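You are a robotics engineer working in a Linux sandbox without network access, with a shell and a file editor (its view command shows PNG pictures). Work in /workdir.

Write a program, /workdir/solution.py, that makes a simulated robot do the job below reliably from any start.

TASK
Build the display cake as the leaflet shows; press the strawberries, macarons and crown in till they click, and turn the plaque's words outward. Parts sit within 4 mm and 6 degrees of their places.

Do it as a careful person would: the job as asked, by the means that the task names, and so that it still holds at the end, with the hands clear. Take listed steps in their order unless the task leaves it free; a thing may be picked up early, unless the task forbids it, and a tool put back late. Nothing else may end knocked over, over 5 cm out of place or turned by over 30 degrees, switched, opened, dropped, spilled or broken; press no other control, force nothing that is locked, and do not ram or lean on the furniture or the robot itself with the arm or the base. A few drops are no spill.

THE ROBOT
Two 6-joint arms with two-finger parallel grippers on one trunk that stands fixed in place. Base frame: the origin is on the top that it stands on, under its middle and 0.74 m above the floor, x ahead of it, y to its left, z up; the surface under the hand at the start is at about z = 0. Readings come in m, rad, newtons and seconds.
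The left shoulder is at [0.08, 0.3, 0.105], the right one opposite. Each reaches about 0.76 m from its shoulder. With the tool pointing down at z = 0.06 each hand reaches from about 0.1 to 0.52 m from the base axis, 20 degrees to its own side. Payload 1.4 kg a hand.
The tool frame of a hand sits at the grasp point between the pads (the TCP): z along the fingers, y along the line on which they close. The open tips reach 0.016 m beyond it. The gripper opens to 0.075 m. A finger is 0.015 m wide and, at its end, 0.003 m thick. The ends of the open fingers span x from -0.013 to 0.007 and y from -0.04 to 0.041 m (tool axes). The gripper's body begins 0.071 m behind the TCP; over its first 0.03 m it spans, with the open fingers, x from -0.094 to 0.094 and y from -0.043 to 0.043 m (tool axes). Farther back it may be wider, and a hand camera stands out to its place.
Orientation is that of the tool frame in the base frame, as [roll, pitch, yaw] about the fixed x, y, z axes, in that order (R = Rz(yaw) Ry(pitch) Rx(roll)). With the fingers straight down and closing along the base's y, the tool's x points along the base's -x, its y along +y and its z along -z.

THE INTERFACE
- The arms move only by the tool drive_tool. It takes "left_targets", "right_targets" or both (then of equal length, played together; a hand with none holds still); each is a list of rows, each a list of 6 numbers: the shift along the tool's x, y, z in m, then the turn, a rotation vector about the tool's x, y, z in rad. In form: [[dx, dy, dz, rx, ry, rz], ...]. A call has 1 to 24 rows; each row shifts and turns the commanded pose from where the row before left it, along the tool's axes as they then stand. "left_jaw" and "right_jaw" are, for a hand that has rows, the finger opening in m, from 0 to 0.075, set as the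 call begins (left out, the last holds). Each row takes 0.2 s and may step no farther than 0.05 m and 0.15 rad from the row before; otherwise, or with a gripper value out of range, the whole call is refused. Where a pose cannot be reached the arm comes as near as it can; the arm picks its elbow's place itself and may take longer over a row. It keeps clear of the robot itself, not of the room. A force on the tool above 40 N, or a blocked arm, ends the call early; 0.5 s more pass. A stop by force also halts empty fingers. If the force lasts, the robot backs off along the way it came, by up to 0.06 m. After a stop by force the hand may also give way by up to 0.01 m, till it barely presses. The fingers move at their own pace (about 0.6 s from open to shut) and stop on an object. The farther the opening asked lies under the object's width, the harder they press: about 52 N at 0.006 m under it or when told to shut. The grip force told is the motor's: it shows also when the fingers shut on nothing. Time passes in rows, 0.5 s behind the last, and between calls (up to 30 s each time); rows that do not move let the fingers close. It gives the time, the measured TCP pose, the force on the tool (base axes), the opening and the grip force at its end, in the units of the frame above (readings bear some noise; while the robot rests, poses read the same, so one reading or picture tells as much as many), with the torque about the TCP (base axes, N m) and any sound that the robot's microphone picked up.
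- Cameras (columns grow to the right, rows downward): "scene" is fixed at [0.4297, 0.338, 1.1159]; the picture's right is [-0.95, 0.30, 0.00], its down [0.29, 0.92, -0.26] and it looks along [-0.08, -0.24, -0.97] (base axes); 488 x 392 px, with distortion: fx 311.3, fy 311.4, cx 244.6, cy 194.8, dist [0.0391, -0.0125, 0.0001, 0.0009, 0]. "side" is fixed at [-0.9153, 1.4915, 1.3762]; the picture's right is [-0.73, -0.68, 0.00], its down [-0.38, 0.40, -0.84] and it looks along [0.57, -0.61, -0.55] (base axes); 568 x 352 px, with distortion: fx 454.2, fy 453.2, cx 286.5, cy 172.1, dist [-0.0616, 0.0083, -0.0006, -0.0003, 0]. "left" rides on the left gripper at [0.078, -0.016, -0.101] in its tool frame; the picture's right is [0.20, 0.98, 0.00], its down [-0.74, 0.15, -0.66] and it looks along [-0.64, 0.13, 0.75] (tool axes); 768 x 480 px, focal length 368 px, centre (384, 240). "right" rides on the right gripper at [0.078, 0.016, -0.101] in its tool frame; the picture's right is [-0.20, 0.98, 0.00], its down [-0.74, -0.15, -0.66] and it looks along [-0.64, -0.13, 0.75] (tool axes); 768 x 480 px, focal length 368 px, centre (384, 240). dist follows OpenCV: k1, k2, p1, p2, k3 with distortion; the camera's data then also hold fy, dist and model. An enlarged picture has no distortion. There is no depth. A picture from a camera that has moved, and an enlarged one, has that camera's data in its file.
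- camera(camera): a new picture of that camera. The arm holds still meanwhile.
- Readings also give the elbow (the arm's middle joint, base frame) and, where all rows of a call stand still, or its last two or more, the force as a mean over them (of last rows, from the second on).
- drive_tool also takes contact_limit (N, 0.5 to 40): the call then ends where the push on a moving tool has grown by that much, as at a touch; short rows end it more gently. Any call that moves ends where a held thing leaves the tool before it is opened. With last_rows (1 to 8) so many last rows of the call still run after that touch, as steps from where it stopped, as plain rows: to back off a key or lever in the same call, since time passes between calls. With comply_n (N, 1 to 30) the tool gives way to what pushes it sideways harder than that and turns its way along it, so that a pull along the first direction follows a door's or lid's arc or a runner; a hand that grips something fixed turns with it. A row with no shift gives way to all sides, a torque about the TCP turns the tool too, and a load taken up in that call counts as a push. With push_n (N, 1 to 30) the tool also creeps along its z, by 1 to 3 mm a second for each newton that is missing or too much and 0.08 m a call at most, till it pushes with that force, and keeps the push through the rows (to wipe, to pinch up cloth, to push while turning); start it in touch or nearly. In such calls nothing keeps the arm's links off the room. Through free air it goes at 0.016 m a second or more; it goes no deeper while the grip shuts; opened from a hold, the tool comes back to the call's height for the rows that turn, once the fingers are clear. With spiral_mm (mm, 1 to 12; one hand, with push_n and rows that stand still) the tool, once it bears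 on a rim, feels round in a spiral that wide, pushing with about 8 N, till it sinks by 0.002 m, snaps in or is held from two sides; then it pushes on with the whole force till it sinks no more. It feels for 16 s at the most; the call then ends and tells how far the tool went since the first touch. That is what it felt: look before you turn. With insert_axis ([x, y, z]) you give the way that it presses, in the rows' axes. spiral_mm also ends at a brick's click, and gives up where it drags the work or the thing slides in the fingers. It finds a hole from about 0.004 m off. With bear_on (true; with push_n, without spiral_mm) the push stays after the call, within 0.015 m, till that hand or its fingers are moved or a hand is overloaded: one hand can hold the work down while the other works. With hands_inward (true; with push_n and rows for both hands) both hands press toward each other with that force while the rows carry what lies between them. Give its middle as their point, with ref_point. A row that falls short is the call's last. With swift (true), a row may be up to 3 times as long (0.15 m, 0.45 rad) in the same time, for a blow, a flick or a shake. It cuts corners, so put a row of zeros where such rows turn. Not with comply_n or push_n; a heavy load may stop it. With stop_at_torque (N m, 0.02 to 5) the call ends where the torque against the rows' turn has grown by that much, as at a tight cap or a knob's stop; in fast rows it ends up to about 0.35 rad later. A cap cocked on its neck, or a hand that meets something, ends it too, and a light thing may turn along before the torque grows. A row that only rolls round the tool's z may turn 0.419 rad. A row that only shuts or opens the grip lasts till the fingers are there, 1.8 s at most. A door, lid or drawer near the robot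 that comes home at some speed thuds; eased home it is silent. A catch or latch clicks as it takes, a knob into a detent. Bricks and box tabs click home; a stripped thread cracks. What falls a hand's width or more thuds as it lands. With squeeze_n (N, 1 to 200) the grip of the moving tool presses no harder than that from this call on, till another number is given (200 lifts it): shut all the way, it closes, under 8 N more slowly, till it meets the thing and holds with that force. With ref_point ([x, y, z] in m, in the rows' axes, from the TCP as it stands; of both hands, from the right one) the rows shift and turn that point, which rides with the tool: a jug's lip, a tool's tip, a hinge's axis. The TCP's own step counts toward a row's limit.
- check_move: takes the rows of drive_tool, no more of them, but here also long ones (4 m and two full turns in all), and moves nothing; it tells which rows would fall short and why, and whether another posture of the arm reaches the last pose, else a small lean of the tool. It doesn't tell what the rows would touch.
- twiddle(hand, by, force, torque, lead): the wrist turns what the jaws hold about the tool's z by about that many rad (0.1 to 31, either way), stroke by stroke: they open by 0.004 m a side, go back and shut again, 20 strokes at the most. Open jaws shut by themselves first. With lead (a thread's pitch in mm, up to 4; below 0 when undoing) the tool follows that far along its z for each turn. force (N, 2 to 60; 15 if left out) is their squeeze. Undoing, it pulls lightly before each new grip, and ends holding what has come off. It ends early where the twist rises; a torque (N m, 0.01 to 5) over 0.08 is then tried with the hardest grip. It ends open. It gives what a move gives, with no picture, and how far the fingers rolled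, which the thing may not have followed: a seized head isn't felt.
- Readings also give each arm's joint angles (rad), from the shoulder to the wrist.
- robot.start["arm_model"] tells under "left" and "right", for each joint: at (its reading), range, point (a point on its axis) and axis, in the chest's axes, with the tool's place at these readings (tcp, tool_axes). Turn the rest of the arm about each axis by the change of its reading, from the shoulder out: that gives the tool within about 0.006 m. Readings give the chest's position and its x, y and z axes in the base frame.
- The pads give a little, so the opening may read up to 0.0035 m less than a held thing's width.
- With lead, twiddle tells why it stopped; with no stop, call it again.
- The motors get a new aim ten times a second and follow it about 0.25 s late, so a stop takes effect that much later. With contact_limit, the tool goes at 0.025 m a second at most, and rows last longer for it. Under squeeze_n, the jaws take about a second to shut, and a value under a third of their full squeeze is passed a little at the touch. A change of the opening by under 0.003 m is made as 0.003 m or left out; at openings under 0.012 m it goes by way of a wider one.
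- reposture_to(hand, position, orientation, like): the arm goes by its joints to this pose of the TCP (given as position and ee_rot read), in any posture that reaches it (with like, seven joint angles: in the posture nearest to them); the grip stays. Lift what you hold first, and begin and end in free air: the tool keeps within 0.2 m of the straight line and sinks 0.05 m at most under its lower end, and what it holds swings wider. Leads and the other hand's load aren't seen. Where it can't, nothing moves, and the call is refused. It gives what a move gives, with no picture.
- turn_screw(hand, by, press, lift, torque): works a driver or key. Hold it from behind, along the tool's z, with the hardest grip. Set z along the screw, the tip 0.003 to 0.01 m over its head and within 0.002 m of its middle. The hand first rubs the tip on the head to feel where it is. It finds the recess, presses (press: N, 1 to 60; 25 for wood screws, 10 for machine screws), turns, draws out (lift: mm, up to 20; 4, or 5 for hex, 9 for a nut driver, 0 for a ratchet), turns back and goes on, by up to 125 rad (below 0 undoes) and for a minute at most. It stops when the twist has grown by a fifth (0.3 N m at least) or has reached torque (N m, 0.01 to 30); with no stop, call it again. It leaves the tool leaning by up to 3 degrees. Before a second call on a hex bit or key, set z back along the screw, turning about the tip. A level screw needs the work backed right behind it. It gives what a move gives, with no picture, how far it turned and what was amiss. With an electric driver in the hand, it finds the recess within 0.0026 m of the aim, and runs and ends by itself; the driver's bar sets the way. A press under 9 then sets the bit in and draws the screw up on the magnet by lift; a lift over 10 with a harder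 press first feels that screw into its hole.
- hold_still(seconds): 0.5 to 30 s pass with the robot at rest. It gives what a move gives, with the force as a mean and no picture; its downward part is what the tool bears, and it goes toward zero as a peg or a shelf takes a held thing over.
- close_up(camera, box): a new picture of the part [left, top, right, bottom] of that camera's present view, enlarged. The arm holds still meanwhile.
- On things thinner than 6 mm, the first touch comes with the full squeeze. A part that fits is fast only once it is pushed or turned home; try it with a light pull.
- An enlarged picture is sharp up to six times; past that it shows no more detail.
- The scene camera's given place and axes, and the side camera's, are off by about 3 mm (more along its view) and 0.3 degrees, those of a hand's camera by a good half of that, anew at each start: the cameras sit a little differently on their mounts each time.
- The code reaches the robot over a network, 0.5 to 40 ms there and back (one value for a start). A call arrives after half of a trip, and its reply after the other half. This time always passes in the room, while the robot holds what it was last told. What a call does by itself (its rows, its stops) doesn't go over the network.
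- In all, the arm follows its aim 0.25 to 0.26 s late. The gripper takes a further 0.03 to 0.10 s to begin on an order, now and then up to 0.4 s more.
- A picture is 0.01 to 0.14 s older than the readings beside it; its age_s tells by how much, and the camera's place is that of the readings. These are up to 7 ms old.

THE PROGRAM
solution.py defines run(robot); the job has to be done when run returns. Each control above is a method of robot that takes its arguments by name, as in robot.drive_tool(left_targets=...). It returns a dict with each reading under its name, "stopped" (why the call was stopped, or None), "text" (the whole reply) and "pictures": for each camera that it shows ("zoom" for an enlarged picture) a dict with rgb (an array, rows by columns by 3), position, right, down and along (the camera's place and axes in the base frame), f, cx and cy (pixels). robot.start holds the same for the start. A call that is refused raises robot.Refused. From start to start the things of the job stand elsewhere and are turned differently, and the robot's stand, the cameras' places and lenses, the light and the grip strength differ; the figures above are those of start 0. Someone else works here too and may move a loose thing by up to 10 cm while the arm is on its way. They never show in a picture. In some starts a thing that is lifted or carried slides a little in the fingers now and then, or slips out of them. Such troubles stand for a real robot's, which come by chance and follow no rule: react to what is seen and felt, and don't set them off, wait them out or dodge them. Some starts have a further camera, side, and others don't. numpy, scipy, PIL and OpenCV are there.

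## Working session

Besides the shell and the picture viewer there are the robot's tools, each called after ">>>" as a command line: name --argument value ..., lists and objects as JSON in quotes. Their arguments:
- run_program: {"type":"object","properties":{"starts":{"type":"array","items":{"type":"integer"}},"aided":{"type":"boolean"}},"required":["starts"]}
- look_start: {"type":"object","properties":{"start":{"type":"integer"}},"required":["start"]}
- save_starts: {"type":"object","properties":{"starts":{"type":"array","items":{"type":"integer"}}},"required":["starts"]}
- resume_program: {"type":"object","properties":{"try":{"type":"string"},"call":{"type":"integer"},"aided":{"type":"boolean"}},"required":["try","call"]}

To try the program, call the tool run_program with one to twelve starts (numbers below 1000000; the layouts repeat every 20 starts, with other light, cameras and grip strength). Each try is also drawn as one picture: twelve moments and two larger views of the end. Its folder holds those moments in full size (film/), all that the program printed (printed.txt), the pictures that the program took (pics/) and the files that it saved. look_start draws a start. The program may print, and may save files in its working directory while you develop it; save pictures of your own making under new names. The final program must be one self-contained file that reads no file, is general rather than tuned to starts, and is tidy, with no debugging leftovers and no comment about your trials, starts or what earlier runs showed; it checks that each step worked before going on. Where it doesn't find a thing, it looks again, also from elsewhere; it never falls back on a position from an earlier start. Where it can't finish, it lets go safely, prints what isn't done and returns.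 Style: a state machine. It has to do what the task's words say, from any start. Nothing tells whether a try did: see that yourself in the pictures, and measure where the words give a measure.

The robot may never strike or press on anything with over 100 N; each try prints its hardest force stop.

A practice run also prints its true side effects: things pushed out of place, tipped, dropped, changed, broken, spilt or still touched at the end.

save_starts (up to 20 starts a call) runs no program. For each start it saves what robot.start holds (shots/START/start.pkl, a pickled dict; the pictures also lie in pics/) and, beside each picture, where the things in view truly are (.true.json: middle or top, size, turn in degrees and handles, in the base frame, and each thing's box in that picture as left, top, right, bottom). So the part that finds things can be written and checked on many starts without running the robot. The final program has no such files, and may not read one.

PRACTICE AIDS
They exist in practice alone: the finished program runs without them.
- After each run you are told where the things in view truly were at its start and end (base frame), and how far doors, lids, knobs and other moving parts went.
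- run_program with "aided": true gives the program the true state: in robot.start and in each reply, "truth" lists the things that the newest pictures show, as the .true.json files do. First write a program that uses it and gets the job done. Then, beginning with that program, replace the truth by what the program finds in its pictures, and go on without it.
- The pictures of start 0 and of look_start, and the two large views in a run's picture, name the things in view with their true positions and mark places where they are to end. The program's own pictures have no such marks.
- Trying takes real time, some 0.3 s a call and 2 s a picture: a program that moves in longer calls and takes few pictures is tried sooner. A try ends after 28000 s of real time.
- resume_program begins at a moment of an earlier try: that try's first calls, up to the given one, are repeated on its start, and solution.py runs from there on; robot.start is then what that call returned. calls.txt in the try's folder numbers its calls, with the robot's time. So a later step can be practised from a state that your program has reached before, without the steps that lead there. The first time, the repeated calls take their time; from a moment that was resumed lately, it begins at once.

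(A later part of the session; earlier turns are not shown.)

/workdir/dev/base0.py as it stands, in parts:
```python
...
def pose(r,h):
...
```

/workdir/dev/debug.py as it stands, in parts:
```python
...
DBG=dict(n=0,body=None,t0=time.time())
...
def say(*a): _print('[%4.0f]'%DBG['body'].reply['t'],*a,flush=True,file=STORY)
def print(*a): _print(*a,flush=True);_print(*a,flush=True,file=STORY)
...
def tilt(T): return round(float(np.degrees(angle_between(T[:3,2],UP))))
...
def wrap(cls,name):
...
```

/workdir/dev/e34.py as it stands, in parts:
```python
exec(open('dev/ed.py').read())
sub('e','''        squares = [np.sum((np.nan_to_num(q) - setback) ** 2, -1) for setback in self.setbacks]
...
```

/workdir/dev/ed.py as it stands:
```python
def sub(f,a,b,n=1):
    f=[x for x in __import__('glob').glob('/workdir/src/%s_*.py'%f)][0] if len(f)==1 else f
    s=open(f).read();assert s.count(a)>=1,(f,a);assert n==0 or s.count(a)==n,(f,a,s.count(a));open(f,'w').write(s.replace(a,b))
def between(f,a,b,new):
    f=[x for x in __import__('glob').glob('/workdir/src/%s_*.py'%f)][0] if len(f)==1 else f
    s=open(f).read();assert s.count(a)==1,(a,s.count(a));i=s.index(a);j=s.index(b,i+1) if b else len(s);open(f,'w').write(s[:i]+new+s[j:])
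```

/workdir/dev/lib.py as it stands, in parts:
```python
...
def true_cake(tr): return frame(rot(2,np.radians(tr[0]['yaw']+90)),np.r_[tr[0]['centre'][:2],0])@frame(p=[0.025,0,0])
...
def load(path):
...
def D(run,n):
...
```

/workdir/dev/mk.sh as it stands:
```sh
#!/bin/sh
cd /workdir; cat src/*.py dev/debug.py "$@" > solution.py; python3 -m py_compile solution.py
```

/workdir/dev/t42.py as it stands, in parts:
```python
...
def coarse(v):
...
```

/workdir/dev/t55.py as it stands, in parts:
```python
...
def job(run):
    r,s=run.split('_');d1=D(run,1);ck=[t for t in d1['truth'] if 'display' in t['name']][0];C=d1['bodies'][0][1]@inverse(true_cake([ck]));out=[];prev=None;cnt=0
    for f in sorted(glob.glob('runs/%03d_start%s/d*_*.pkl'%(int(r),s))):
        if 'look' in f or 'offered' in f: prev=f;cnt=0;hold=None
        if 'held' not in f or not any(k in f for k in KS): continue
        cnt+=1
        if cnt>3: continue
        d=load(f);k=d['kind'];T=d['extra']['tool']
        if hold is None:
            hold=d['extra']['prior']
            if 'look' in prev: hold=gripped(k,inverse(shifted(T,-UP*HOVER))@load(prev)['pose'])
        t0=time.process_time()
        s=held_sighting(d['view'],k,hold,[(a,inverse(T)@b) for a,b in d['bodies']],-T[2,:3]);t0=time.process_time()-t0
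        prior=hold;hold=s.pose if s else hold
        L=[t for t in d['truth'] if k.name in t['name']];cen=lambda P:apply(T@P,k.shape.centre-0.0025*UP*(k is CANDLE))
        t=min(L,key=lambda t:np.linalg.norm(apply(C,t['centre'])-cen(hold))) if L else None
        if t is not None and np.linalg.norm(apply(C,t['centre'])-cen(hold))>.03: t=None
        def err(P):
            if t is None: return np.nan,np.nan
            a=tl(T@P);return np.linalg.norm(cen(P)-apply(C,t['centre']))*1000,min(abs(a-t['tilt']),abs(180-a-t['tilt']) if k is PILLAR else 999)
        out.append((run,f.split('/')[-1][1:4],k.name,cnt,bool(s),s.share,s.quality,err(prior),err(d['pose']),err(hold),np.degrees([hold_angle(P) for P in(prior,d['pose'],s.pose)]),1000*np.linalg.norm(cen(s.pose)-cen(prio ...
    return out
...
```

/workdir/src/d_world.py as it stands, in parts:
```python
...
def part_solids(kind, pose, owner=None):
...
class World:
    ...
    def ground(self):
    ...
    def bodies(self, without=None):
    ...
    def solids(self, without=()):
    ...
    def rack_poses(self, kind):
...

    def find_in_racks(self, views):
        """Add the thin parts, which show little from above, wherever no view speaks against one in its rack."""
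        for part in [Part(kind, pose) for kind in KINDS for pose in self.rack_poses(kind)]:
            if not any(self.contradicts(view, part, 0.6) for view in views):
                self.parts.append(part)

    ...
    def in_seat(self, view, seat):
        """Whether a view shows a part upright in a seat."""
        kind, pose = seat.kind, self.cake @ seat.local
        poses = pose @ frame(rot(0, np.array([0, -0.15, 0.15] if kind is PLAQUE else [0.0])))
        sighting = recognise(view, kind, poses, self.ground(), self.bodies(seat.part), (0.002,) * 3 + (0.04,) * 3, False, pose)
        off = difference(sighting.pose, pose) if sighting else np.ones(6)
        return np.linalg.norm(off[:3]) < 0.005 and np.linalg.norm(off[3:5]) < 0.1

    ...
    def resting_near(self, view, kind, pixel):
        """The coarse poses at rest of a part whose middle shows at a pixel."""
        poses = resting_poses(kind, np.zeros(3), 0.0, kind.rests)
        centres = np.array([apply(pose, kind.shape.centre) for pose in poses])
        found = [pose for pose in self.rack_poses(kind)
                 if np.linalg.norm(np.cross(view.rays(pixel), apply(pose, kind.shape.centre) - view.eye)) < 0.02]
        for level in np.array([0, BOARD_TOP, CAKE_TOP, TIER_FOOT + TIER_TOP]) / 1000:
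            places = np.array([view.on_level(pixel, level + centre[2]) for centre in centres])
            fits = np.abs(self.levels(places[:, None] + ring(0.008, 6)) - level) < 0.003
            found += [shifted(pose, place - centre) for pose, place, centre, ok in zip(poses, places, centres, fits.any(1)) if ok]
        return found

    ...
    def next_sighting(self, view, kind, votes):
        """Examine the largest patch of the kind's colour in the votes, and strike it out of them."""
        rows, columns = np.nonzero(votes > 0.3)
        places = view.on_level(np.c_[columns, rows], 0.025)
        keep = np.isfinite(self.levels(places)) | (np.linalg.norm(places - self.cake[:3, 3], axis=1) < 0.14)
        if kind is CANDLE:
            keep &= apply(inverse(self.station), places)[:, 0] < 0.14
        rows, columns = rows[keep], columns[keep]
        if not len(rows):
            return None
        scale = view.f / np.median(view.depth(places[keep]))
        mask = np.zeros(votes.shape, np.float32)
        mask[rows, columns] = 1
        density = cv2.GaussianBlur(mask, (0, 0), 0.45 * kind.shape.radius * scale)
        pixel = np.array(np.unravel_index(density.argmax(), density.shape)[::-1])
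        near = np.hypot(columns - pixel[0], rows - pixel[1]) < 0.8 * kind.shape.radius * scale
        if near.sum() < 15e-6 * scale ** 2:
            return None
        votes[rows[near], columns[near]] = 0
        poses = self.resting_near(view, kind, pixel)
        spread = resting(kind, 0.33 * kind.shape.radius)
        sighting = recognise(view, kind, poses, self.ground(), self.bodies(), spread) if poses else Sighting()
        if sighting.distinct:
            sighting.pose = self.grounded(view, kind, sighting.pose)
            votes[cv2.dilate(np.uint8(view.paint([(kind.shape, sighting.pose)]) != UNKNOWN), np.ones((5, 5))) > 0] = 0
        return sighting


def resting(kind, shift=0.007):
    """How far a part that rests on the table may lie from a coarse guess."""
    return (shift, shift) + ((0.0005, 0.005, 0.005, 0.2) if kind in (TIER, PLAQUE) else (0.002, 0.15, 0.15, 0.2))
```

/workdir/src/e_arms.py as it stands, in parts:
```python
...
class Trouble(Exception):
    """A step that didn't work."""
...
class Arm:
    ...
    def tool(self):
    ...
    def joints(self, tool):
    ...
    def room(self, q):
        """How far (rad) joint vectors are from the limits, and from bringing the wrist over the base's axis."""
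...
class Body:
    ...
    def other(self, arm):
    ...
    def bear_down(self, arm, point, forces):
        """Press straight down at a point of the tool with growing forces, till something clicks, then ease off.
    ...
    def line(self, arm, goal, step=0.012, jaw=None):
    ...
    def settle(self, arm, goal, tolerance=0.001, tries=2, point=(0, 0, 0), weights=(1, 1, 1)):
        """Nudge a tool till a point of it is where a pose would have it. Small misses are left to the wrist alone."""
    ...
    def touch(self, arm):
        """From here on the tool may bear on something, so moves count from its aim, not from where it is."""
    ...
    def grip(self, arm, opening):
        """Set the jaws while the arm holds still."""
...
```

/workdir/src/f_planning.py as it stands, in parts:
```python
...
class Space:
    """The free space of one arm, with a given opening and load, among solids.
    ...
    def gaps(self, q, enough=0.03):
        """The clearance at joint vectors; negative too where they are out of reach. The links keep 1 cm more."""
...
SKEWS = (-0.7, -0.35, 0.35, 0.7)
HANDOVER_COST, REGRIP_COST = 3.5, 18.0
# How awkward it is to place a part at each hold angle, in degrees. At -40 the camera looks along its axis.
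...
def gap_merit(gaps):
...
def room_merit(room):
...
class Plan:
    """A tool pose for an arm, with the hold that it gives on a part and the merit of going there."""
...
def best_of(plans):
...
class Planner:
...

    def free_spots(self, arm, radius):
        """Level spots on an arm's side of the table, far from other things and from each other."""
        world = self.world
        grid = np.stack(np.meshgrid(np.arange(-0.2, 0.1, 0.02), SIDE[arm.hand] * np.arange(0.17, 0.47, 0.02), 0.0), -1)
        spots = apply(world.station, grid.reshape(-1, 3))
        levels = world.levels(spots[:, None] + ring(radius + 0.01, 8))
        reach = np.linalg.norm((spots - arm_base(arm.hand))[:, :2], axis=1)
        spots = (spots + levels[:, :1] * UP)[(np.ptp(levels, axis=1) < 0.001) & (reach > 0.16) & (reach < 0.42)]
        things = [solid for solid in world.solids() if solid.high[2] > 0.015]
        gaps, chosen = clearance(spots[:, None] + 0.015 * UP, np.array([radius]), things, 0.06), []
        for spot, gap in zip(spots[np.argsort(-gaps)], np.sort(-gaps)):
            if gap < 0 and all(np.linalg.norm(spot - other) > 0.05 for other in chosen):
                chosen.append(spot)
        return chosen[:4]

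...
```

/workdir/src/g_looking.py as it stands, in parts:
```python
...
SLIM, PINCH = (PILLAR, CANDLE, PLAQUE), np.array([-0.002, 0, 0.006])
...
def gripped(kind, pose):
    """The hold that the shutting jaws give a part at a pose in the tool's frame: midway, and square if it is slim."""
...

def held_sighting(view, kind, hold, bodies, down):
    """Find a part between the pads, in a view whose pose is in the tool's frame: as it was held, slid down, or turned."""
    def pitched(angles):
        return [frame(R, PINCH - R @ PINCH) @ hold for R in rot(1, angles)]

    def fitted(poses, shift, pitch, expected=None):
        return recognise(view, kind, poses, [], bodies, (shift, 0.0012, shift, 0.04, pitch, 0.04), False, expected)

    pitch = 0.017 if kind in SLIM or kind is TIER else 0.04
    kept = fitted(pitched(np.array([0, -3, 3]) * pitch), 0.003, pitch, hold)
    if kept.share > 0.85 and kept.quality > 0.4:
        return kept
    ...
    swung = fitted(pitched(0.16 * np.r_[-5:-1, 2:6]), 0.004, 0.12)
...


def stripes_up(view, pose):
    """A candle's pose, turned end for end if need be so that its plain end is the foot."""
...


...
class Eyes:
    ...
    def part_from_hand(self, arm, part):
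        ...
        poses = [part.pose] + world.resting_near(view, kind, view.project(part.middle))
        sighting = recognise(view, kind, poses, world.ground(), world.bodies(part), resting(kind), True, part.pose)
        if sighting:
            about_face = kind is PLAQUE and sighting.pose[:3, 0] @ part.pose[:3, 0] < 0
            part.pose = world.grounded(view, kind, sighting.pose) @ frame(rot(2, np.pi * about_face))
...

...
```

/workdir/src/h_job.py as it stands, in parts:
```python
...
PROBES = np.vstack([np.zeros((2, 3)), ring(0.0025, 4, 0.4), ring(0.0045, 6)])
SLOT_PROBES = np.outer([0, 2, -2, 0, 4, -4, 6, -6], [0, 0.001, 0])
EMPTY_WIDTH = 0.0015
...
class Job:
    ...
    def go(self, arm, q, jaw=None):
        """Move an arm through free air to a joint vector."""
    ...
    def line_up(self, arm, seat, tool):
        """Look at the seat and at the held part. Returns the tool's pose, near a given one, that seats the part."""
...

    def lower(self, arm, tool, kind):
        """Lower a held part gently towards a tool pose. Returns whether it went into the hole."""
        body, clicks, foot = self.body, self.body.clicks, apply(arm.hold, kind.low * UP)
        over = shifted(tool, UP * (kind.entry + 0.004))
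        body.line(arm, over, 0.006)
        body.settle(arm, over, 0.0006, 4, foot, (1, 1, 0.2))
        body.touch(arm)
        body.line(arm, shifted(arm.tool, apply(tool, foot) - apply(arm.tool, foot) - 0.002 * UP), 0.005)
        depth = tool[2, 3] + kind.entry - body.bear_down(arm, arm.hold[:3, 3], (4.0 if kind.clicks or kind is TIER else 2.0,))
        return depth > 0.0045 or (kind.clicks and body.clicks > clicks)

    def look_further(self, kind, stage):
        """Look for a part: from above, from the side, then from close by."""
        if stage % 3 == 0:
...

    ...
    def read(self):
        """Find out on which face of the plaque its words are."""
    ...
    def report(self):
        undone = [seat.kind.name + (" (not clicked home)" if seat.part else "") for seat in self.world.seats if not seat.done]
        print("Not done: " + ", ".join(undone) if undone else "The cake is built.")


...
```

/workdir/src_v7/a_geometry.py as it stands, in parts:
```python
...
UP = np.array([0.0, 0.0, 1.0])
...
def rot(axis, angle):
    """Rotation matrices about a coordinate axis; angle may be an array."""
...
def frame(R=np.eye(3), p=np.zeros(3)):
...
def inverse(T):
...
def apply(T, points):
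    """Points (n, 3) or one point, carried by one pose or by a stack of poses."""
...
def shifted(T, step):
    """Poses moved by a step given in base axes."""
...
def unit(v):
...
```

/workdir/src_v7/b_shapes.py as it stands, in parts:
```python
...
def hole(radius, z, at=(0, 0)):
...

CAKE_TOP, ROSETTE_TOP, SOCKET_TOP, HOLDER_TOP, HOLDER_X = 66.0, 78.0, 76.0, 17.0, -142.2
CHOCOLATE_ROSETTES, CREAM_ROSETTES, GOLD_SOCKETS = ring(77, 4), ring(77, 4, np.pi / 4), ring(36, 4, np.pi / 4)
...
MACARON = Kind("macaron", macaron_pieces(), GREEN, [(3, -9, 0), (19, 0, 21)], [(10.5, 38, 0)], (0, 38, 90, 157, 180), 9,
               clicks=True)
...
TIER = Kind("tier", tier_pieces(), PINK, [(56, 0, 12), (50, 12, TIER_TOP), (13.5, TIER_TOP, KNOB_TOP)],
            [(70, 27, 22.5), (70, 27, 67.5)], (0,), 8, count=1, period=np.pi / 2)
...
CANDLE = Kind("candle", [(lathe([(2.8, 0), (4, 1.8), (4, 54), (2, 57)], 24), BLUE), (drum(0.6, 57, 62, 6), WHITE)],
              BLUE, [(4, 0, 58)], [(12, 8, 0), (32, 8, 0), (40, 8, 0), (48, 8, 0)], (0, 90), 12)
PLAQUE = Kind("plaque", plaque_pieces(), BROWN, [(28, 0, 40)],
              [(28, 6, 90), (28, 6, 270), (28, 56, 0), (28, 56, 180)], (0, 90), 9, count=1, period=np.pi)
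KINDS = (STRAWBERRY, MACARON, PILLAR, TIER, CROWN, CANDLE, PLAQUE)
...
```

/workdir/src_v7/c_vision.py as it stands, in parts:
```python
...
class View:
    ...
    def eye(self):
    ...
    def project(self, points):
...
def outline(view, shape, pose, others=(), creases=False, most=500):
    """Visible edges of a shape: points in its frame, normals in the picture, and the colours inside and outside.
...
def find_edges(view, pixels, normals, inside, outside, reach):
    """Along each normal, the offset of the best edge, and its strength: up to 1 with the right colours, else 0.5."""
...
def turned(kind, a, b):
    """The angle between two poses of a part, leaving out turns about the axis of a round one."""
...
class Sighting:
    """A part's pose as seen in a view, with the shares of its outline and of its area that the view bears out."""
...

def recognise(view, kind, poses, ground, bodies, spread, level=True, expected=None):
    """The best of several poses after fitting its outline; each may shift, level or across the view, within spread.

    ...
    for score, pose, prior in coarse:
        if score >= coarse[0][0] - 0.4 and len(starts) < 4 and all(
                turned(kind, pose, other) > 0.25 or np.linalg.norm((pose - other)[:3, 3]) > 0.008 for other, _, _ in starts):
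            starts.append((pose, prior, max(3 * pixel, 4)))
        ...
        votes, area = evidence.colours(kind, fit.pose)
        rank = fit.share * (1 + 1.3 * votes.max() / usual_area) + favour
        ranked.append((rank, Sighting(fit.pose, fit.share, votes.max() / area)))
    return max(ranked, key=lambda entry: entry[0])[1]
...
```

```bash
cd /workdir && rm -rf src_v8 && cp -r src src_v8 && cat > dev/e35.py <<'EOF'
exec(open('dev/ed.py').read())
sub('c','''def recognise(view,''','''def peg_shown(view, kind, pose, bodies):
    """How far a view bears out (+1) or belies (-1) the edges of a peg that should show in front of its part."""
    points, normals, inside, outside = outline(view, kind.shape, pose, bodies)
    due = (points[:, 2] < 0) & (inside == WHITE) & (outside == kind.colour)
    _, strength = find_edges(view, view.project(apply(pose, points[due])), normals[due], inside[due], outside[due], 3)
    return np.sum(np.sign(strength - 0.5)) / (due.sum() + 8)


def upturned(kind, pose):
    """The poses in which a part looks nearly the same although it is upside down."""
    return [pose @ frame(rot(0, np.pi), kind.high * UP)] * (kind is MACARON)


def recognise(view,''')
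sub('c','''        if score >= coarse[0][0] - 0.4 and len(starts) < 4 and all(
''','''        new_tilt = level and all(abs(pose[2, 2] - other[2, 2]) > 0.05 for other, _, _ in starts)
        if score >= coarse[0][0] - 0.4 and (len(starts) < 4 or new_tilt) and all(
''')
sub('c','''/ usual_area) + favour
''','''/ usual_area) + favour + 0.5 * peg_shown(fine, kind, fit.pose, bodies)
''')
sub('g','''kept = fitted(pitched(np.array([0, -3, 3]) * pitch), 0.003''','''kept = fitted(pitched(np.array([0, -3, 3]) * pitch) + upturned(kind, hold), 0.003''')
EOF
python3 dev/e35.py && python3 dev/t63.py 22_20:58 22_20:60 21_31:53 && RUNS="21_23 21_24 21_25 21_31 22_20 22_22 22_24 22_26 22_27 22_30 22_32 22_33 19_28 19_29" && time python3 dev/t56.py strawberry,macaron,crown $RUNS | cut -c1-170
```

```text
22_20:58 prior tilt 3
  coarse [(1.71, 38), (1.68, 38), (1.67, 157), (1.63, 38), (1.58, 157), (1.53, 38), (1.37, 157), (1.25, 90), (1.22, 90), (1.21, 38), (1.21, 3), (1.19, 90)]
   start tilt 38 -> 45 sh 0.92 q 0.94 fav 0.00 rank 2.04 n 149
   start tilt 38 -> 46 sh 0.89 q 0.93 fav 0.00 rank 1.97 n 131
   start tilt 157 -> 156 sh 0.94 q 1.01 fav -0.20 rank 2.32 n 232
   start tilt 38 -> 45 sh 0.91 q 0.94 fav 0.00 rank 2.04 n 162
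   start tilt 3 -> 4 sh 0.35 q 0.62 fav 0.03 rank 0.65 n 261
22_20:60 prior tilt 0
  coarse [(1.65, 38), (1.59, 38), (1.55, 157), (1.55, 38), (1.48, 38), (1.47, 180), (1.45, 157), (1.42, 157), (1.42, 0), (1.42, 0), (1.34, 157), (1.26, 38)]
   start tilt 38 -> 43 sh 0.70 q 0.94 fav 0.00 rank 1.56 n 127
   start tilt 38 -> 45 sh 0.71 q 0.93 fav 0.00 rank 1.57 n 130
   start tilt 157 -> 150 sh 0.59 q 0.84 fav -0.20 rank 0.78 n 182
   start tilt 38 -> 42 sh 0.77 q 0.95 fav 0.00 rank 1.71 n 149
   start tilt 180 -> 180 sh 0.86 q 1.04 fav -0.20 rank 2.20 n 277
   start tilt 0 -> 0 sh 0.82 q 0.92 fav 0.00 rank 1.80 n 245
   start tilt 0 -> 3 sh 0.30 q -0.07 fav 0.03 rank 0.30 n 259
21_31:53 prior tilt 36
  coarse [(1.73, 38), (1.72, 38), (1.7, 157), (1.67, 38), (1.57, 38), (1.55, 38), (1.54, 157), (1.5, 0), (1.42, 180), (1.42, 157), (1.39, 157), (1.22, 38)]
   start tilt 38 -> 42 sh 0.91 q 0.92 fav 0.00 rank 2.00 n 157
   start tilt 38 -> 32 sh 0.89 q 0.91 fav 0.00 rank 1.95 n 131
   start tilt 157 -> 161 sh 0.87 q 0.99 fav -0.20 rank 2.15 n 235
   start tilt 38 -> 34 sh 0.90 q 0.92 fav 0.00 rank 1.97 n 143
   start tilt 0 -> 8 sh 0.67 q 0.87 fav 0.00 rank 1.42 n 240
   start tilt 180 -> 168 sh 0.58 q 0.94 fav -0.20 rank 1.24 n 269
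   start tilt 36 -> 39 sh 0.13 q -0.22 fav 0.03 rank 0.12 n 286
strawberry 73 none 0 mean err prior/old/new [3.1 5.7] [3.1 1.7] [3.1 2. ] flips kept 0
    21_24 020 True [ 2.4 15.1] [ 1.  10.1] [1.  9.9] flip 0 change 0 tilt 96 view 96
    22_22 026 True [1.7 1.4] [12.2  0.7] [12.3  0.6] flip 0 change 0 tilt 107 view 174
    22_22 027 True [12.2  0.7] [11.6  4.1] [11.6  4.1] flip 0 change 0 tilt 110 view 173
    22_26 024 True [3.  0.2] [5.5 3.9] [5.6 3.4] flip 0 change 1 tilt 92 view 90
    22_27 012 True [3.2 0.4] [2.2 0.5] [ 1.6 11. ] flip 0 change 11 tilt 95 view 94
    19_28 011 True [4.4 2.3] [5.4 0.6] [5.4 0.6] flip 0 change 0 tilt 107 view 124
    19_28 012 True [ 1.4 18.8] [5.1 0.4] [5.1 0.4] flip 0 change 0 tilt 107 view 121
    19_28 029 True [ 1.2 14.5] [3.2 0.3] [ 3.6 10.8] flip 0 change 11 tilt 96 view 90
    19_29 028 True [2.3 1.4] [2.6 8.2] [2.7 8.3] flip 0 change 0 tilt 115 view 90
   flips []
macaron 73 none 0 mean err prior/old/new [ 3.4 20.7] [3.3 8.3] [3.3 0.7] flips kept 0
    21_31 046 True [ 6.7 36.5] [5.7 1.4] [5.7 1.4] flip 0 change 0 tilt 1 view 7
    21_31 053 True [  4.4 124.6] [  5.3 119.4] [3.1 0.3] flip 0 change 157 tilt 161 view 151
    22_20 058 True [  3.5 153.2] [  4.8 110.8] [5.  0.2] flip 0 change 157 tilt 156 view 151
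    22_20 060 True [  3.2 180. ] [  5.4 135.9] [5.3 0.3] flip 0 change 136 tilt 180 view 140
    22_33 041 True [2.9 1.9] [5.1 0.9] [5.1 0.9] flip 0 change 0 tilt 1 view 43
    22_33 054 True [2.4 6.6] [5.5 1.1] [5.5 1.1] flip 0 change 0 tilt 1 view 63
    19_29 060 True [4.7 0.7] [5.6 3. ] [5.5 2.9] flip 0 change 0 tilt 3 view 46
   flips []
crown 19 none 1 mean err prior/old/new [nan nan] [nan nan] [nan nan] flips kept 0
    19_29 124 False [nan nan] [nan nan] [nan nan] flip 0 change 43 tilt 47 view 68
   flips []/workdir/dev/t56.py:32: RuntimeWarning: Mean of empty slice
  print(k.name,len(X),'none',sum(not r[3] for r in X),'mean err prior/old/new',*[np.nanmean([r[i] for r in X],0) for i in(4,5,6)],'flips kept',sum(r[7]>60 for r in X))

real	0m59.436s
user	1m54.248s
sys	0m0.237s
```

```bash
cd /workdir && cat > dev/e36.py <<'EOF'
exec(open('dev/ed.py').read())
sub('c',"due = (points[:, 2] < 0) &","due = (points[:, 2] < -0.002) &")
between('g','def held_sighting','def stripes_up','''def only_slid(eye, hold, pose, down):
    """A camera tells ill how far off a thing is: shift a pose along the line of sight to where it has mainly slid down."""
    move = apply(pose @ inverse(hold), PINCH) - PINCH
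    ray = unit(PINCH + move - eye)
    weights = np.linalg.inv((0.001 + 0.2 * np.linalg.norm(np.cross(move, ray))) ** 2 * np.eye(3) + 0.01 ** 2 * np.outer(down, down))
    return shifted(pose, -ray * (ray @ weights @ move) / (ray @ weights @ ray + 0.003 ** -2))


def held_sighting(view, kind, hold, bodies, down):
    """Find a part between the pads, in a view whose pose is in the tool's frame: as it was held, slid down, or turned."""
    def pitched(angles):
        return [frame(R, PINCH - R @ PINCH) @ hold for R in rot(1, angles)]

    def fitted(poses, shift, pitch, expected=None):
        return recognise(view, kind, poses, [], bodies, (shift, 0.0012, shift, 0.04, pitch, 0.04), False, expected)

    hold, down = gripped(kind, hold) if kind in SLIM else hold, unit(down * [1, 0, 1])
    pitch = 0.017 if kind in SLIM or kind is TIER else 0.04
    best = fitted(pitched(np.array([0, -3, 3]) * pitch) + upturned(kind, hold), 0.003, pitch, hold)
    if best.share < 0.85 or best.quality < 0.4:
        slid = fitted([shifted(hold, way * down) for way in (0.006, 0.011, 0.016, 0.021)], 0.003, pitch)
        swung = fitted(pitched(0.16 * np.r_[-5:-1, 2:6]), 0.004, 0.12)
        best = max(((best, 0.0), (slid, 0.15), (swung, 0.3)), key=lambda entry: entry[0].rank - entry[1])[0]
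    if best and kind in SLIM:
        best.pose = only_slid(view.eye, hold, best.pose, down)
    return best


''')
EOF
python3 dev/e36.py; sed -i 's/if cnt>3: continue/if cnt>6: continue/' dev/t55.py; RUNS="21_23 21_24 21_25 21_31 22_20 22_22 22_24 22_26 22_27 22_30 22_32 22_33"; time python3 dev/t55.py candle,plaque $RUNS | cut -c1-170
```

```text
candle 148 none 1 share 0.85 mean err prior/old/new [2.7 1. ] [2.2 1.4] [2.2 1.4] cpu 0.3
    21_23 157 3 False sh0.63 q0.12 [1.9 2.6] [1.2 2.6] [1.9 2.6] [43. 43. 43.] moved 0.8
    21_25 132 1 True sh0.85 q0.65 [4.7 1.3] [2.5 0.4] [2.6 1.3] [41. 42. 41.] moved 6.2
    21_25 139 1 True sh0.81 q0.55 [6.3 0.8] [5.2 2.9] [5.4 0.6] [50. 47. 50.] moved 1.8
    22_20 143 1 True sh0.86 q0.67 [4.  0.3] [2.6 0.9] [2.3 0.2] [41. 40. 41.] moved 6.3
    22_20 150 1 True sh0.82 q0.52 [3.5 0.5] [3.3 1. ] [3.5 3.3] [51. 50. 48.] moved 6.3
    22_22 133 1 True sh0.62 q0.31 [14.   0.8] [3.5 0.5] [5.8 1.3] [48. 50. 48.] moved 13.3
    22_22 151 1 True sh0.58 q0.37 [10.  1.] [3.2 0.5] [7.  0.8] [49. 50. 49.] moved 9.2
    22_22 153 2 True sh0.89 q0.52 [6.9 0.9] [1.3 0.4] [5.1 1.4] [49. 50. 52.] moved 2.7
plaque 45 none 0 share 0.80 mean err prior/old/new [2.6 0.8] [2.1 0.8] [2.1 1. ] cpu 0.4
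    22_20 164 2 True sh0.84 q0.15 [7.  0.1] [7.3 0.9] [2.8 0.7] [10. 11. 11.] moved 9.8
real	0m37.562s
user	1m13.018s
sys	0m0.214s
```

```bash
cd /workdir && cat > dev/t64.py <<'EOF'
# true slides in the tool's frame
exec(open('dev/lib.py').read())
np.set_printoptions(precision=1)
KN={k.name:k for k in KINDS}
for run in sys.argv[1:]:
    r,s=run.split('_');d1=D(run,1);ck=[t for t in d1['truth'] if 'display' in t['name']][0];C=d1['bodies'][0][1]@inverse(true_cake([ck]));last=None
    for f in sorted(glob.glob('runs/%03d_start%s/d*_*.pkl'%(int(r),s))):
        if 'look' in f or 'offered' in f: last=None
        if 'held' not in f: continue
        d=pickle.load(open(f,'rb'));k=KN[d['items'][0][0]];P=d['items'][0][1];T=d['extra']['tool']
        cen=lambda P:apply(P,k.shape.centre-0.0025*UP*(k is CANDLE))
        L=[apply(inverse(T)@C,t['centre']) for t in d['truth'] if k.name in t['name']]
        if not L: continue
        t=min(L,key=lambda t:np.linalg.norm(t-cen(P)))
        if np.linalg.norm(t-cen(P))>.015: continue
        first=last is None;b=cen(d['extra']['prior']) if first else last;last=t
        if np.linalg.norm(t-b)>0.0055: print(run,f.split('/')[-1][1:4],k.name,'1st' if first else '   ','true',1000*(t-b),'meas',1000*(cen(P)-cen(d['extra']['prior'])),'down',-T[2,:3],'ang true %.0f down %.0f'%(np.degrees(np.arctan2((t-b)[0],(t-b)[2])),np.degrees(np.arctan2(-T[2,0],-T[2,2]))))
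EOF
python3 dev/t64.py 21_23 21_24 21_25 21_31 22_20 22_22 22_24 22_26 22_27 22_30 22_32 22_33 19_28 19_29 | cut -c1-150
```

```text
21_31 098 pillar     true [ 4.1  4.  -2.6] meas [ 0.3 -0.1 -0.1] down [ 0.5 -0.   0.9] ang true 123 down 31
21_31 128 candle     true [ 4.9  2.1 -2.7] meas [-0.   0.2  0. ] down [ 0.5 -0.   0.9] ang true 119 down 30
21_31 135 candle     true [ 3.7  3.3 -3.9] meas [-1.3  0.2  0. ] down [0.6 0.  0.8] ang true 136 down 40
21_31 142 candle     true [ 5.6  2.5 -3.4] meas [0.1 0.2 0.5] down [ 0.6 -0.   0.8] ang true 121 down 40
21_31 149 candle     true [ 3.9  1.1 -4.1] meas [-0.4  0.1 -0.2] down [0.7 0.  0.7] ang true 136 down 43
22_20 164 plaque     true [ 0.  -2.1  5.3] meas [-1.1  1.  12.2] down [0.2 0.  1. ] ang true 0 down 10
22_24 084 pillar 1st true [-0.9  5.4  2.2] meas [-0.1  2.5  0.8] down [0.5 0.  0.9] ang true -22 down 31
22_26 025 strawberry 1st true [-3.7 -4.3 -1.1] meas [-1.6 -0.1  1.9] down [-0.4 -0.   0.9] ang true -106 down -26
22_27 083 pillar 1st true [ 0.6 -4.4  3.9] meas [ 1.2  0.6 -0. ] down [0.4 0.  0.9] ang true 9 down 21
22_27 090 pillar 1st true [ 7.9 -0.1 -0.8] meas [-0.2 -0.8  0. ] down [0.3 0.  1. ] ang true 95 down 15
19_28 056 macaron 1st true [-0.4 -5.9 -0.6] meas [-0.7 -0.1 -0.3] down [ 0.  -0.1  1. ] ang true -144 down 2
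19_28 058 macaron     true [-0.7  5.4  0.5] meas [ 0.6 -0.5  0.6] down [ 0.6 -0.   0.8] ang true -53 down 40
19_29 061 macaron 1st true [-0.8  1.4  7. ] meas [-1.1 -0.2  4.8] down [0.3 0.  1. ] ang true -7 down 17
19_29 065 macaron     true [ 7.1 -2.9 10.5] meas [ 7.  -0.7  1.4] down [0.5 0.  0.9] ang true 34 down 30
```

```bash
cd /workdir && cat > dev/e37.py <<'EOF'
exec(open('dev/ed.py').read())
sub('b',"17.0, -142.2","17.0, -141.3")
sub('f','''HANDOVER_COST, REGRIP_COST =''','''# The plaque's way into its slot: the leading corner's shift along the slot, its height, and the tilt.
SLOTTING = np.array([(-0.006, 0.014, 0.25), (-0.006, 0.002, 0.25), (0.0045, 0.002, 0.25), (0.0045, 0.001, 0), (0.0045, -0.002, 0)])
HANDOVER_COST, REGRIP_COST =''')
sub('f','''    def free_spots(self''','''    def slotting(self, arm, tool):
        """Tool poses that dip one corner of the plaque into the slot, draw it up to the slot's end and right it there."""
        (along, height, tilt), plans = SLOTTING.T, []
        for side in (1, -1):
            corner, R = np.array([0, 0.028 * side, 0]), rot(0, -side * tilt)
            tools = tool @ arm.hold @ frame(R, corner - R @ corner + np.c_[0 * along, side * along, height]) @ inverse(arm.hold)
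            q = arm.joints(tools)
            gap = Space(arm, self.world.solids(), arm.width).gaps(q).min()
            plans.append(Plan(gap_merit(gap - 0.002) + room_merit(arm.room(q).min()), tools=tools))
        return best_of(plans).tools

    def free_spots(self''')
between('h','    def lower(self','    def look_further','''    def lower(self, arm, tool, kind):
        """Lower a held part gently towards a tool pose. Returns whether it went into the hole."""
        body, clicks, foot = self.body, self.body.clicks, apply(arm.hold, kind.low * UP)
        over, *way = self.planner.slotting(arm, tool) if kind is PLAQUE else [shifted(tool, UP * (kind.entry + 0.004))]
        body.line(arm, over, 0.006)
        body.settle(arm, over, 0.0006, 4, foot, (1, 1, 0.2))
        body.touch(arm)
        for goal in way or [shifted(arm.tool, apply(tool, foot) - apply(arm.tool, foot) - 0.002 * UP)]:
            body.line(arm, goal, 0.005)
        depth = tool[2, 3] + kind.entry - body.bear_down(arm, arm.hold[:3, 3], (4.0 if kind.clicks or kind is TIER else 2.0,))
        return depth > (0.0058 if kind is PLAQUE else 0.0045) or (kind.clicks and body.clicks > clicks)

''')
sub('h',"SLOT_PROBES = np.outer([0, 2, -2, 0, 4, -4, 6, -6], [0, 0.001, 0])","SLOT_PROBES = np.outer([0, 0, 3, -3, 5, -5], [0.001, 0, 0])")
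sub('h','''(" (not clicked home)" if seat.part else "") for seat in self.world.seats if not seat.done]''','''(" (not clicked home)" if seat.part and seat.kind.clicks else "")
                  for seat in self.world.seats if not seat.done]''')
sub('d','''    def find_in_racks(''','''    def askew_poses(self, kind):
        """The poses of a plaque that stands in its holder with one corner on the rim."""
        seat = self.cake @ self.seats[-1].local
        return [seat @ frame(rot(0, 0.165 * side), [0, 0.003 * side, 0.0046]) for side in (1, -1) if kind is PLAQUE]

    def find_in_racks(''')
sub('d','''        poses = pose @ frame(rot(0, np.array([0, -0.15, 0.15] if kind is PLAQUE else [0.0])))
''','''        poses = [pose] + self.askew_poses(kind) + upturned(kind, pose)
''')
sub('d',"found = [pose for pose in self.rack_poses(kind)\n","found = [pose for pose in self.rack_poses(kind) + self.askew_poses(kind)\n")
EOF
python3 dev/e37.py; grep -n "PICK.*plaque" runs/022_start27/story.txt | head -3; awk '/PICK.*plaque/{f=1} f' runs/022_start27/story.txt | grep -v "_seat" | cut -c1-170 | tail -32
```

```text
270:[ 903] PICK left plaque tilt 0 at [247. 316.  30.] merit -4.9 angle 20 w 6 tool tilt 20 cpu 0.1
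[1040] d189_look_plaque NONE q-0.12 sh0.50 moved [  1.5 -11.7  -0.3] turned 2 TRUE err [-3.3  8.6  3.7] tilt 90/102
[1040] d190_words None
[1040] SEARCH
[1050] d191_check_plaque False NONE q0.00 sh0.00 [0. 0. 0. 0. 0. 0.] nominal TRUE err [37.3 -3.6 21. ] tilt 0/102
[1050] READ
[1054] d192_look_plaque NONE q0.27 sh0.44 moved [ 0.4 10.5  0.1] turned 0 TRUE err [-144.6  524.4   13.1] tilt 0/102
[1054] d193_words None
[1054] SEARCH
[1054] d194_check_plaque False NONE q-0.03 sh0.00 [0. 0. 0. 0. 0. 0.] nominal TRUE err [37.3 -2.6 21. ] tilt 0/102
[1054] d195_check_plaque False q-0.34 sh0.89 [  3.   0.   0. 148.  54.   6.] nominal TRUE err [37.3 -2.6 21. ] tilt 0/102
[1054] resurvey {'behind': True} {} cake [386.4 -11.8] tilts pl0
[1054] READ
[1065] d199_look_plaque NONE q0.09 sh0.19 moved [5.8 1.2 0. ] turned 0 TRUE err [299.1  -3.3  23. ] tilt 0/102
[1065] d200_words None
[1065] SEARCH
[1071] d201_check_plaque False NONE q-0.56 sh0.07 [ 0.  0.  0. -0. -0. -1.] nominal TRUE err [37.3 -2.6 21. ] tilt 0/102
[1071] resurvey ('side',) {} cake [386.4 -11.8] tilts pl90
[1071] READ
[1078] d205_look_plaque NONE q-0.34 sh0.47 moved [13.  -5.3  9. ] turned 90 TRUE err [ 8.3 15.3 13. ] tilt 0/102
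[1078] d206_words None
[1078] SEARCH
[1088] d207_check_plaque False NONE q0.00 sh0.00 [0. 0. 0. 0. 0. 0.] nominal TRUE err [37.3 -2.6 21. ] tilt 0/102
[1088] READ
[1093] d208_look_plaque NONE q0.26 sh0.32 moved [-1.9 -1.3  0. ] turned 0 TRUE err [-147.7  512.6   13. ] tilt 0/102
[1093] d209_words None
[1093] SEARCH
[1093] REVIEW
[1096] d210_check_plaque False NONE q-0.02 sh0.00 [0. 0. 0. 0. 0. 0.] nominal TRUE err [37.3 -3.7 21. ] tilt 0/102
[1096] resurvey  {} cake [386.3 -11.9] tilts pl90
[1096] FINISH
[1100] DONE
Not done: plaque
```

```bash
cd /workdir && cat > dev/e38.py <<'EOF'
exec(open('dev/ed.py').read())
between('d','def resting(kind, shift',None,'''def resting(square, shift=0.007):
    """How far a part that rests on the table, square on its foot or not, may lie from a coarse guess."""
    return (shift, shift) + ((0.0005, 0.005, 0.005, 0.2) if square else (0.002, 0.15, 0.15, 0.2))
''')
sub('d',"resting(kind, 0.33 * kind.shape.radius)","resting(kind in (TIER, PLAQUE), 0.33 * kind.shape.radius)")
sub('g','''        sighting = recognise(view, kind, poses, world.ground(), world.bodies(part), resting(kind), True, part.pose)
        if sighting:
''','''        sighting = Sighting()
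        for square in (True, False) if kind in (TIER, PLAQUE) else (False,):
            sighting = sighting or recognise(view, kind, poses, world.ground(), world.bodies(part), resting(square), True, part.pose)
        if sighting:
''')
EOF
python3 dev/e38.py; cat > dev/only_plaque.py <<'EOF'
# only the plaque, with the other parts as ghosts in their seats
OFFS=globals().get('OFFS',[]);DROP=globals().get('DROP',False)
@wrap(Job,'run')
def _(o,self):
    for s in self.world.seats[:-1]: s.given_up=True
    o(self)
@wrap(World,'solids')
def _(o,self,without=()):
    return o(self,without)+([x for s in self.seats[:-1] for x in part_solids(s.kind,self.cake@s.local)] if DBG.get('ghosts') else [])
@wrap(Job,'choose')
def _(o,self): DBG['ghosts']=True;return o(self)
@wrap(Job,'lower')
def _(o,self,arm,tool,kind):
    while OFFS:
        off=OFFS.pop(0);say('OFFSET',off);o(self,arm,shifted(tool,self.world.cake[:3,:3]@np.array([*off,0])/1000),kind)
        self.body.line(arm,shifted(tool,UP*(kind.entry+0.014)));arm.touching=False;tool=self.line_up(arm,self.seat,tool)
    return o(self,arm,tool,kind)
@wrap(Job,'place')
def _(o,self):
    global DROP
    if DROP:
        DROP=False;arm=self.arm;rng=np.random.default_rng(int(abs(self.world.cake[0,3])*1e6))
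        for spot in self.planner.free_spots(arm,0.04):
            try:
                self.go(arm,arm.joints(frame(rot(2,rng.uniform(-1,1))@arm.tool[:3,:3]@rot(0,rng.choice([-.4,.4])),spot+UP*0.05)));break
            except Trouble: pass
        self.body.grip(arm,0.04);self.body.grip(arm,0.0);raise Trouble('dropped for the test')
    return o(self)
EOF
echo "OFFS=[(0,0),(0,3.5),(0,-3.5),(2,0),(-2,0),(5,0)]" > /tmp/o.py; dev/mk.sh /tmp/o.py dev/only_plaque.py
```

```text
(no output)
```

>>> run_program --starts '[20,27,33,26]' --aided true

```text
start 20: the program ran to its end; ended at 291 s after 296 calls; force stops 1, the hardest at 42 N; side effects: none; picture: runs/023_start20/film.png
truly, at the start (base frame, m): display cake middle [0.334, 0.028, 0.039], turned -97.0 degrees; cake pillar middle [0.529, -0.27, 0.009], turned 85.0 degrees; cake pillar middle [0.429, -0.25, 0.046], turned -112.0 degrees; cake pillar middle [0.391, -0.392, 0.046], turned 78.0 degrees; cake pillar middle [0.374, -0.239, 0.046], turned -36.0 degrees; upper tier middle [0.259, -0.208, 0.051], turned -57.0 degrees; model candle middle [0.362, -0.322, 0.039], turned -94.0 degrees; greeting plaque middle [0.312, 0.372, 0.03], turned -94.0 degrees; model strawberry middle [0.275, 0.383, 0.023], turned -105.0 degrees; model macaron middle [0.469, 0.374, 0.025], turned -84.0 degrees; model strawberry middle [0.21, 0.339, 0.014], turned -156.0 degrees; model macaron middle [0.39, 0.156, 0.018], turned -130.0 degrees; model strawberry middle [0.3, 0.295, 0.024], turned -151.0 degrees; model macaron middle [0.454, 0.298, 0.025], turned 102.0 degrees; model strawberry middle [0.42, 0.537, 0.014], turned 9.0 degrees; model macaron middle [0.476, 0.213, 0.027], turned -94.0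 degrees
truly, at the end (base frame, m): display cake middle [0.334, 0.028, 0.039], turned -97.0 degrees; cake pillar middle [0.529, -0.27, 0.009], turned 85.0 degrees; cake pillar middle [0.429, -0.25, 0.046], turned -112.0 degrees; cake pillar middle [0.391, -0.392, 0.046], turned 78.0 degrees; cake pillar middle [0.374, -0.239, 0.046], turned -36.0 degrees; upper tier middle [0.259, -0.208, 0.051], turned -57.0 degrees; greeting plaque middle [0.219, 0.042, 0.028], turned -97.0 degrees; model strawberry middle [0.274, 0.383, 0.023], turned -105.0 degrees; model macaron middle [0.468, 0.374, 0.025], turned -84.0 degrees; model strawberry middle [0.21, 0.339, 0.014], turned -156.0 degrees; model macaron middle [0.39, 0.156, 0.018], turned -130.0 degrees; model strawberry middle [0.298, 0.294, 0.024], turned -149.0 degrees; model macaron middle [0.453, 0.299, 0.025], turned 102.0 degrees; model strawberry middle [0.42, 0.537, 0.014], turned 9.0 degrees; model macaron middle [0.476, 0.214, 0.027], turned -94.0 degrees; model crown middle [0.22, 0.284, 0.016], turned 26.0 degrees
Not done: strawberry, strawberry, strawberry, strawberry, macaron, macaron, macaron, macaron, pillar, pillar, pillar, pillar, tier, crown, candle, candle, candle, candle

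start 27: the program ran to its end; ended at 303 s after 292 calls; force stops 0; side effects: none; picture: runs/023_start27/film.png
truly, at the start (base frame, m): display cake middle [0.368, -0.01, 0.039], turned -84.0 degrees; cake pillar middle [0.403, -0.452, 0.036], turned -81.0 degrees; cake pillar middle [0.584, -0.343, 0.012], turned -82.0 degrees; cake pillar middle [0.45, -0.256, 0.046], turned 39.0 degrees; cake pillar middle [0.478, -0.437, 0.036], turned 113.0 degrees; upper tier middle [0.303, -0.234, 0.051], turned 153.0 degrees; model candle middle [0.421, -0.355, 0.039], turned -84.0 degrees; model candle middle [0.386, -0.405, 0.039], turned -84.0 degrees; model candle middle [0.327, -0.364, 0.039], turned -84.0 degrees; model candle middle [0.291, -0.415, 0.039], turned -84.0 degrees; greeting plaque middle [0.256, 0.32, 0.03], turned -84.0 degrees; model strawberry middle [0.23, 0.182, 0.023], turned -26.0 degrees; model macaron middle [0.425, 0.383, 0.027], turned -84.0 degrees; model strawberry middle [0.136, 0.166, 0.013], turned -163.0 degrees; model macaron middle [0.369, 0.285, 0.023], turned -86.0 degrees; model strawberry middle [0.3, 0.243, 0.024], turned 17.0 degrees
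truly, at the end (base frame, m): display cake middle [0.368, -0.01, 0.039], turned -84.0 degrees; cake pillar middle [0.403, -0.452, 0.036], turned -81.0 degrees; cake pillar middle [0.584, -0.343, 0.012], turned -82.0 degrees; cake pillar middle [0.45, -0.256, 0.046], turned 39.0 degrees; cake pillar middle [0.478, -0.437, 0.036], turned 113.0 degrees; upper tier middle [0.328, -0.284, 0.051], turned 154.0 degrees; model candle middle [0.421, -0.355, 0.039], turned -84.0 degrees; model candle middle [0.386, -0.405, 0.039], turned -84.0 degrees; model candle middle [0.327, -0.364, 0.039], turned -84.0 degrees; model candle middle [0.292, -0.415, 0.039], turned -84.0 degrees; greeting plaque middle [0.252, -0.021, 0.028], turned -84.0 degrees; model strawberry middle [0.23, 0.182, 0.023], turned -26.0 degrees; model macaron middle [0.425, 0.383, 0.027], turned -84.0 degrees; model strawberry middle [0.136, 0.166, 0.013], turned -163.0 degrees; model macaron middle [0.369, 0.285, 0.023], turned -86.0 degrees; model strawberry middle [0.3, 0.243, 0.024], turned 17.0 degrees
Not done: strawberry, strawberry, strawberry, strawberry, macaron, macaron, macaron, macaron, pillar, pillar, pillar, pillar, tier, crown, candle, candle, candle, candle

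start 33: the program ran to its end; ended at 311 s after 282 calls; force stops 0; side effects: none; picture: runs/023_start33/film.png
truly, at the start (base frame, m): display cake middle [0.319, -0.112, 0.039], turned -81.0 degrees; cake pillar middle [0.473, -0.496, 0.046], turned -165.0 degrees; cake pillar middle [0.427, -0.306, 0.046], turned -29.0 degrees; cake pillar middle [0.523, -0.343, 0.046], turned 147.0 degrees; cake pillar middle [0.467, -0.421, 0.046], turned 83.0 degrees; upper tier middle [0.35, -0.355, 0.051], turned -84.0 degrees; model candle middle [0.419, -0.452, 0.039], turned -84.0 degrees; model candle middle [0.384, -0.502, 0.039], turned -84.0 degrees; model candle middle [0.325, -0.461, 0.039], turned -84.0 degrees; model candle middle [0.289, -0.512, 0.039], turned -84.0 degrees; greeting plaque middle [0.253, 0.223, 0.03], turned -84.0 degrees; model strawberry middle [0.23, 0.338, 0.014], turned 150.0 degrees; model macaron middle [0.446, 0.298, 0.025], turned 31.0 degrees; model strawberry middle [0.28, 0.171, 0.023], turned 96.0 degrees; model macaron middle [0.36, 0.298, 0.025], turned 13.0 degrees; model strawberry middle [0.338, 0.191, 0.024], turned 157.0 degrees
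truly, at the end (base frame, m): display cake middle [0.319, -0.112, 0.039], turned -81.0 degrees; cake pillar middle [0.473, -0.496, 0.046], turned -165.0 degrees; cake pillar middle [0.427, -0.306, 0.046], turned -29.0 degrees; cake pillar middle [0.523, -0.343, 0.046], turned 147.0 degrees; cake pillar middle [0.467, -0.421, 0.046], turned 83.0 degrees; upper tier middle [0.35, -0.355, 0.051], turned -84.0 degrees; model candle middle [0.419, -0.452, 0.039], turned -84.0 degrees; model candle middle [0.384, -0.502, 0.039], turned -84.0 degrees; model candle middle [0.325, -0.461, 0.039], turned -84.0 degrees; model candle middle [0.289, -0.512, 0.039], turned -84.0 degrees; greeting plaque middle [0.204, -0.13, 0.028], turned -82.0 degrees; model strawberry middle [0.23, 0.338, 0.014], turned 150.0 degrees; model macaron middle [0.446, 0.298, 0.025], turned 31.0 degrees; model strawberry middle [0.279, 0.171, 0.023], turned 96.0 degrees; model macaron middle [0.359, 0.298, 0.025], turned 13.0 degrees; model strawberry middle [0.338, 0.191, 0.024], turned 157.0 degrees
Not done: strawberry, strawberry, strawberry, strawberry, macaron, macaron, macaron, macaron, pillar, pillar, pillar, pillar, tier, crown, candle, candle, candle, candle

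start 26: the program ran to its end; ended at 303 s after 275 calls; force stops 0; side effects: none; picture: runs/023_start26/film.png
truly, at the start (base frame, m): display cake middle [0.364, -0.109, 0.039], turned -80.0 degrees; cake pillar middle [0.421, -0.238, 0.016], turned 176.0 degrees; cake pillar middle [0.503, -0.264, 0.046], turned 46.0 degrees; cake pillar middle [0.445, -0.528, 0.046], turned -82.0 degrees; cake pillar middle [0.443, -0.305, 0.046], turned -11.0 degrees; upper tier middle [0.34, -0.366, 0.051], turned -87.0 degrees; model candle middle [0.435, -0.459, 0.039], turned -83.0 degrees; model candle middle [0.4, -0.51, 0.039], turned -83.0 degrees; model candle middle [0.34, -0.47, 0.039], turned -83.0 degrees; greeting plaque middle [0.254, 0.213, 0.03], turned -83.0 degrees; model strawberry middle [0.218, 0.319, 0.014], turned 172.0 degrees; model macaron middle [0.395, 0.273, 0.025], turned -169.0 degrees; model strawberry middle [0.18, 0.131, 0.013], turned 147.0 degrees; model macaron middle [0.387, 0.21, 0.025], turned -83.0 degrees; model strawberry middle [0.358, 0.143, 0.034], turned -83.0 degrees; model macaron middle [0.357, 0.329, 0.015], turned 128.0 degrees
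truly, at the end (base frame, m): display cake middle [0.364, -0.109, 0.039], turned -80.0 degrees; cake pillar middle [0.421, -0.237, 0.016], turned 176.0 degrees; cake pillar middle [0.503, -0.264, 0.046], turned 46.0 degrees; cake pillar middle [0.445, -0.528, 0.046], turned -82.0 degrees; cake pillar middle [0.443, -0.305, 0.046], turned -11.0 degrees; upper tier middle [0.34, -0.366, 0.051], turned -87.0 degrees; model candle middle [0.4, -0.51, 0.039], turned -83.0 degrees; greeting plaque middle [0.25, -0.128, 0.028], turned -81.0 degrees; model strawberry middle [0.218, 0.319, 0.014], turned 172.0 degrees; model macaron middle [0.395, 0.273, 0.025], turned -169.0 degrees; model strawberry middle [0.18, 0.131, 0.013], turned 147.0 degrees; model macaron middle [0.387, 0.21, 0.025], turned -83.0 degrees; model strawberry middle [0.358, 0.143, 0.034], turned -83.0 degrees; model macaron middle [0.357, 0.329, 0.015], turned 128.0 degrees; model strawberry middle [0.315, 0.092, 0.024], turned 110.0 degrees; model macaron middle [0.38, 0.058, 0.025], turned 100.0 degrees
Not done: strawberry, strawberry, strawberry, strawberry, macaron, macaron, macaron, macaron, pillar, pillar, pillar, pillar, tier, crown, candle, candle, candle, candle
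```

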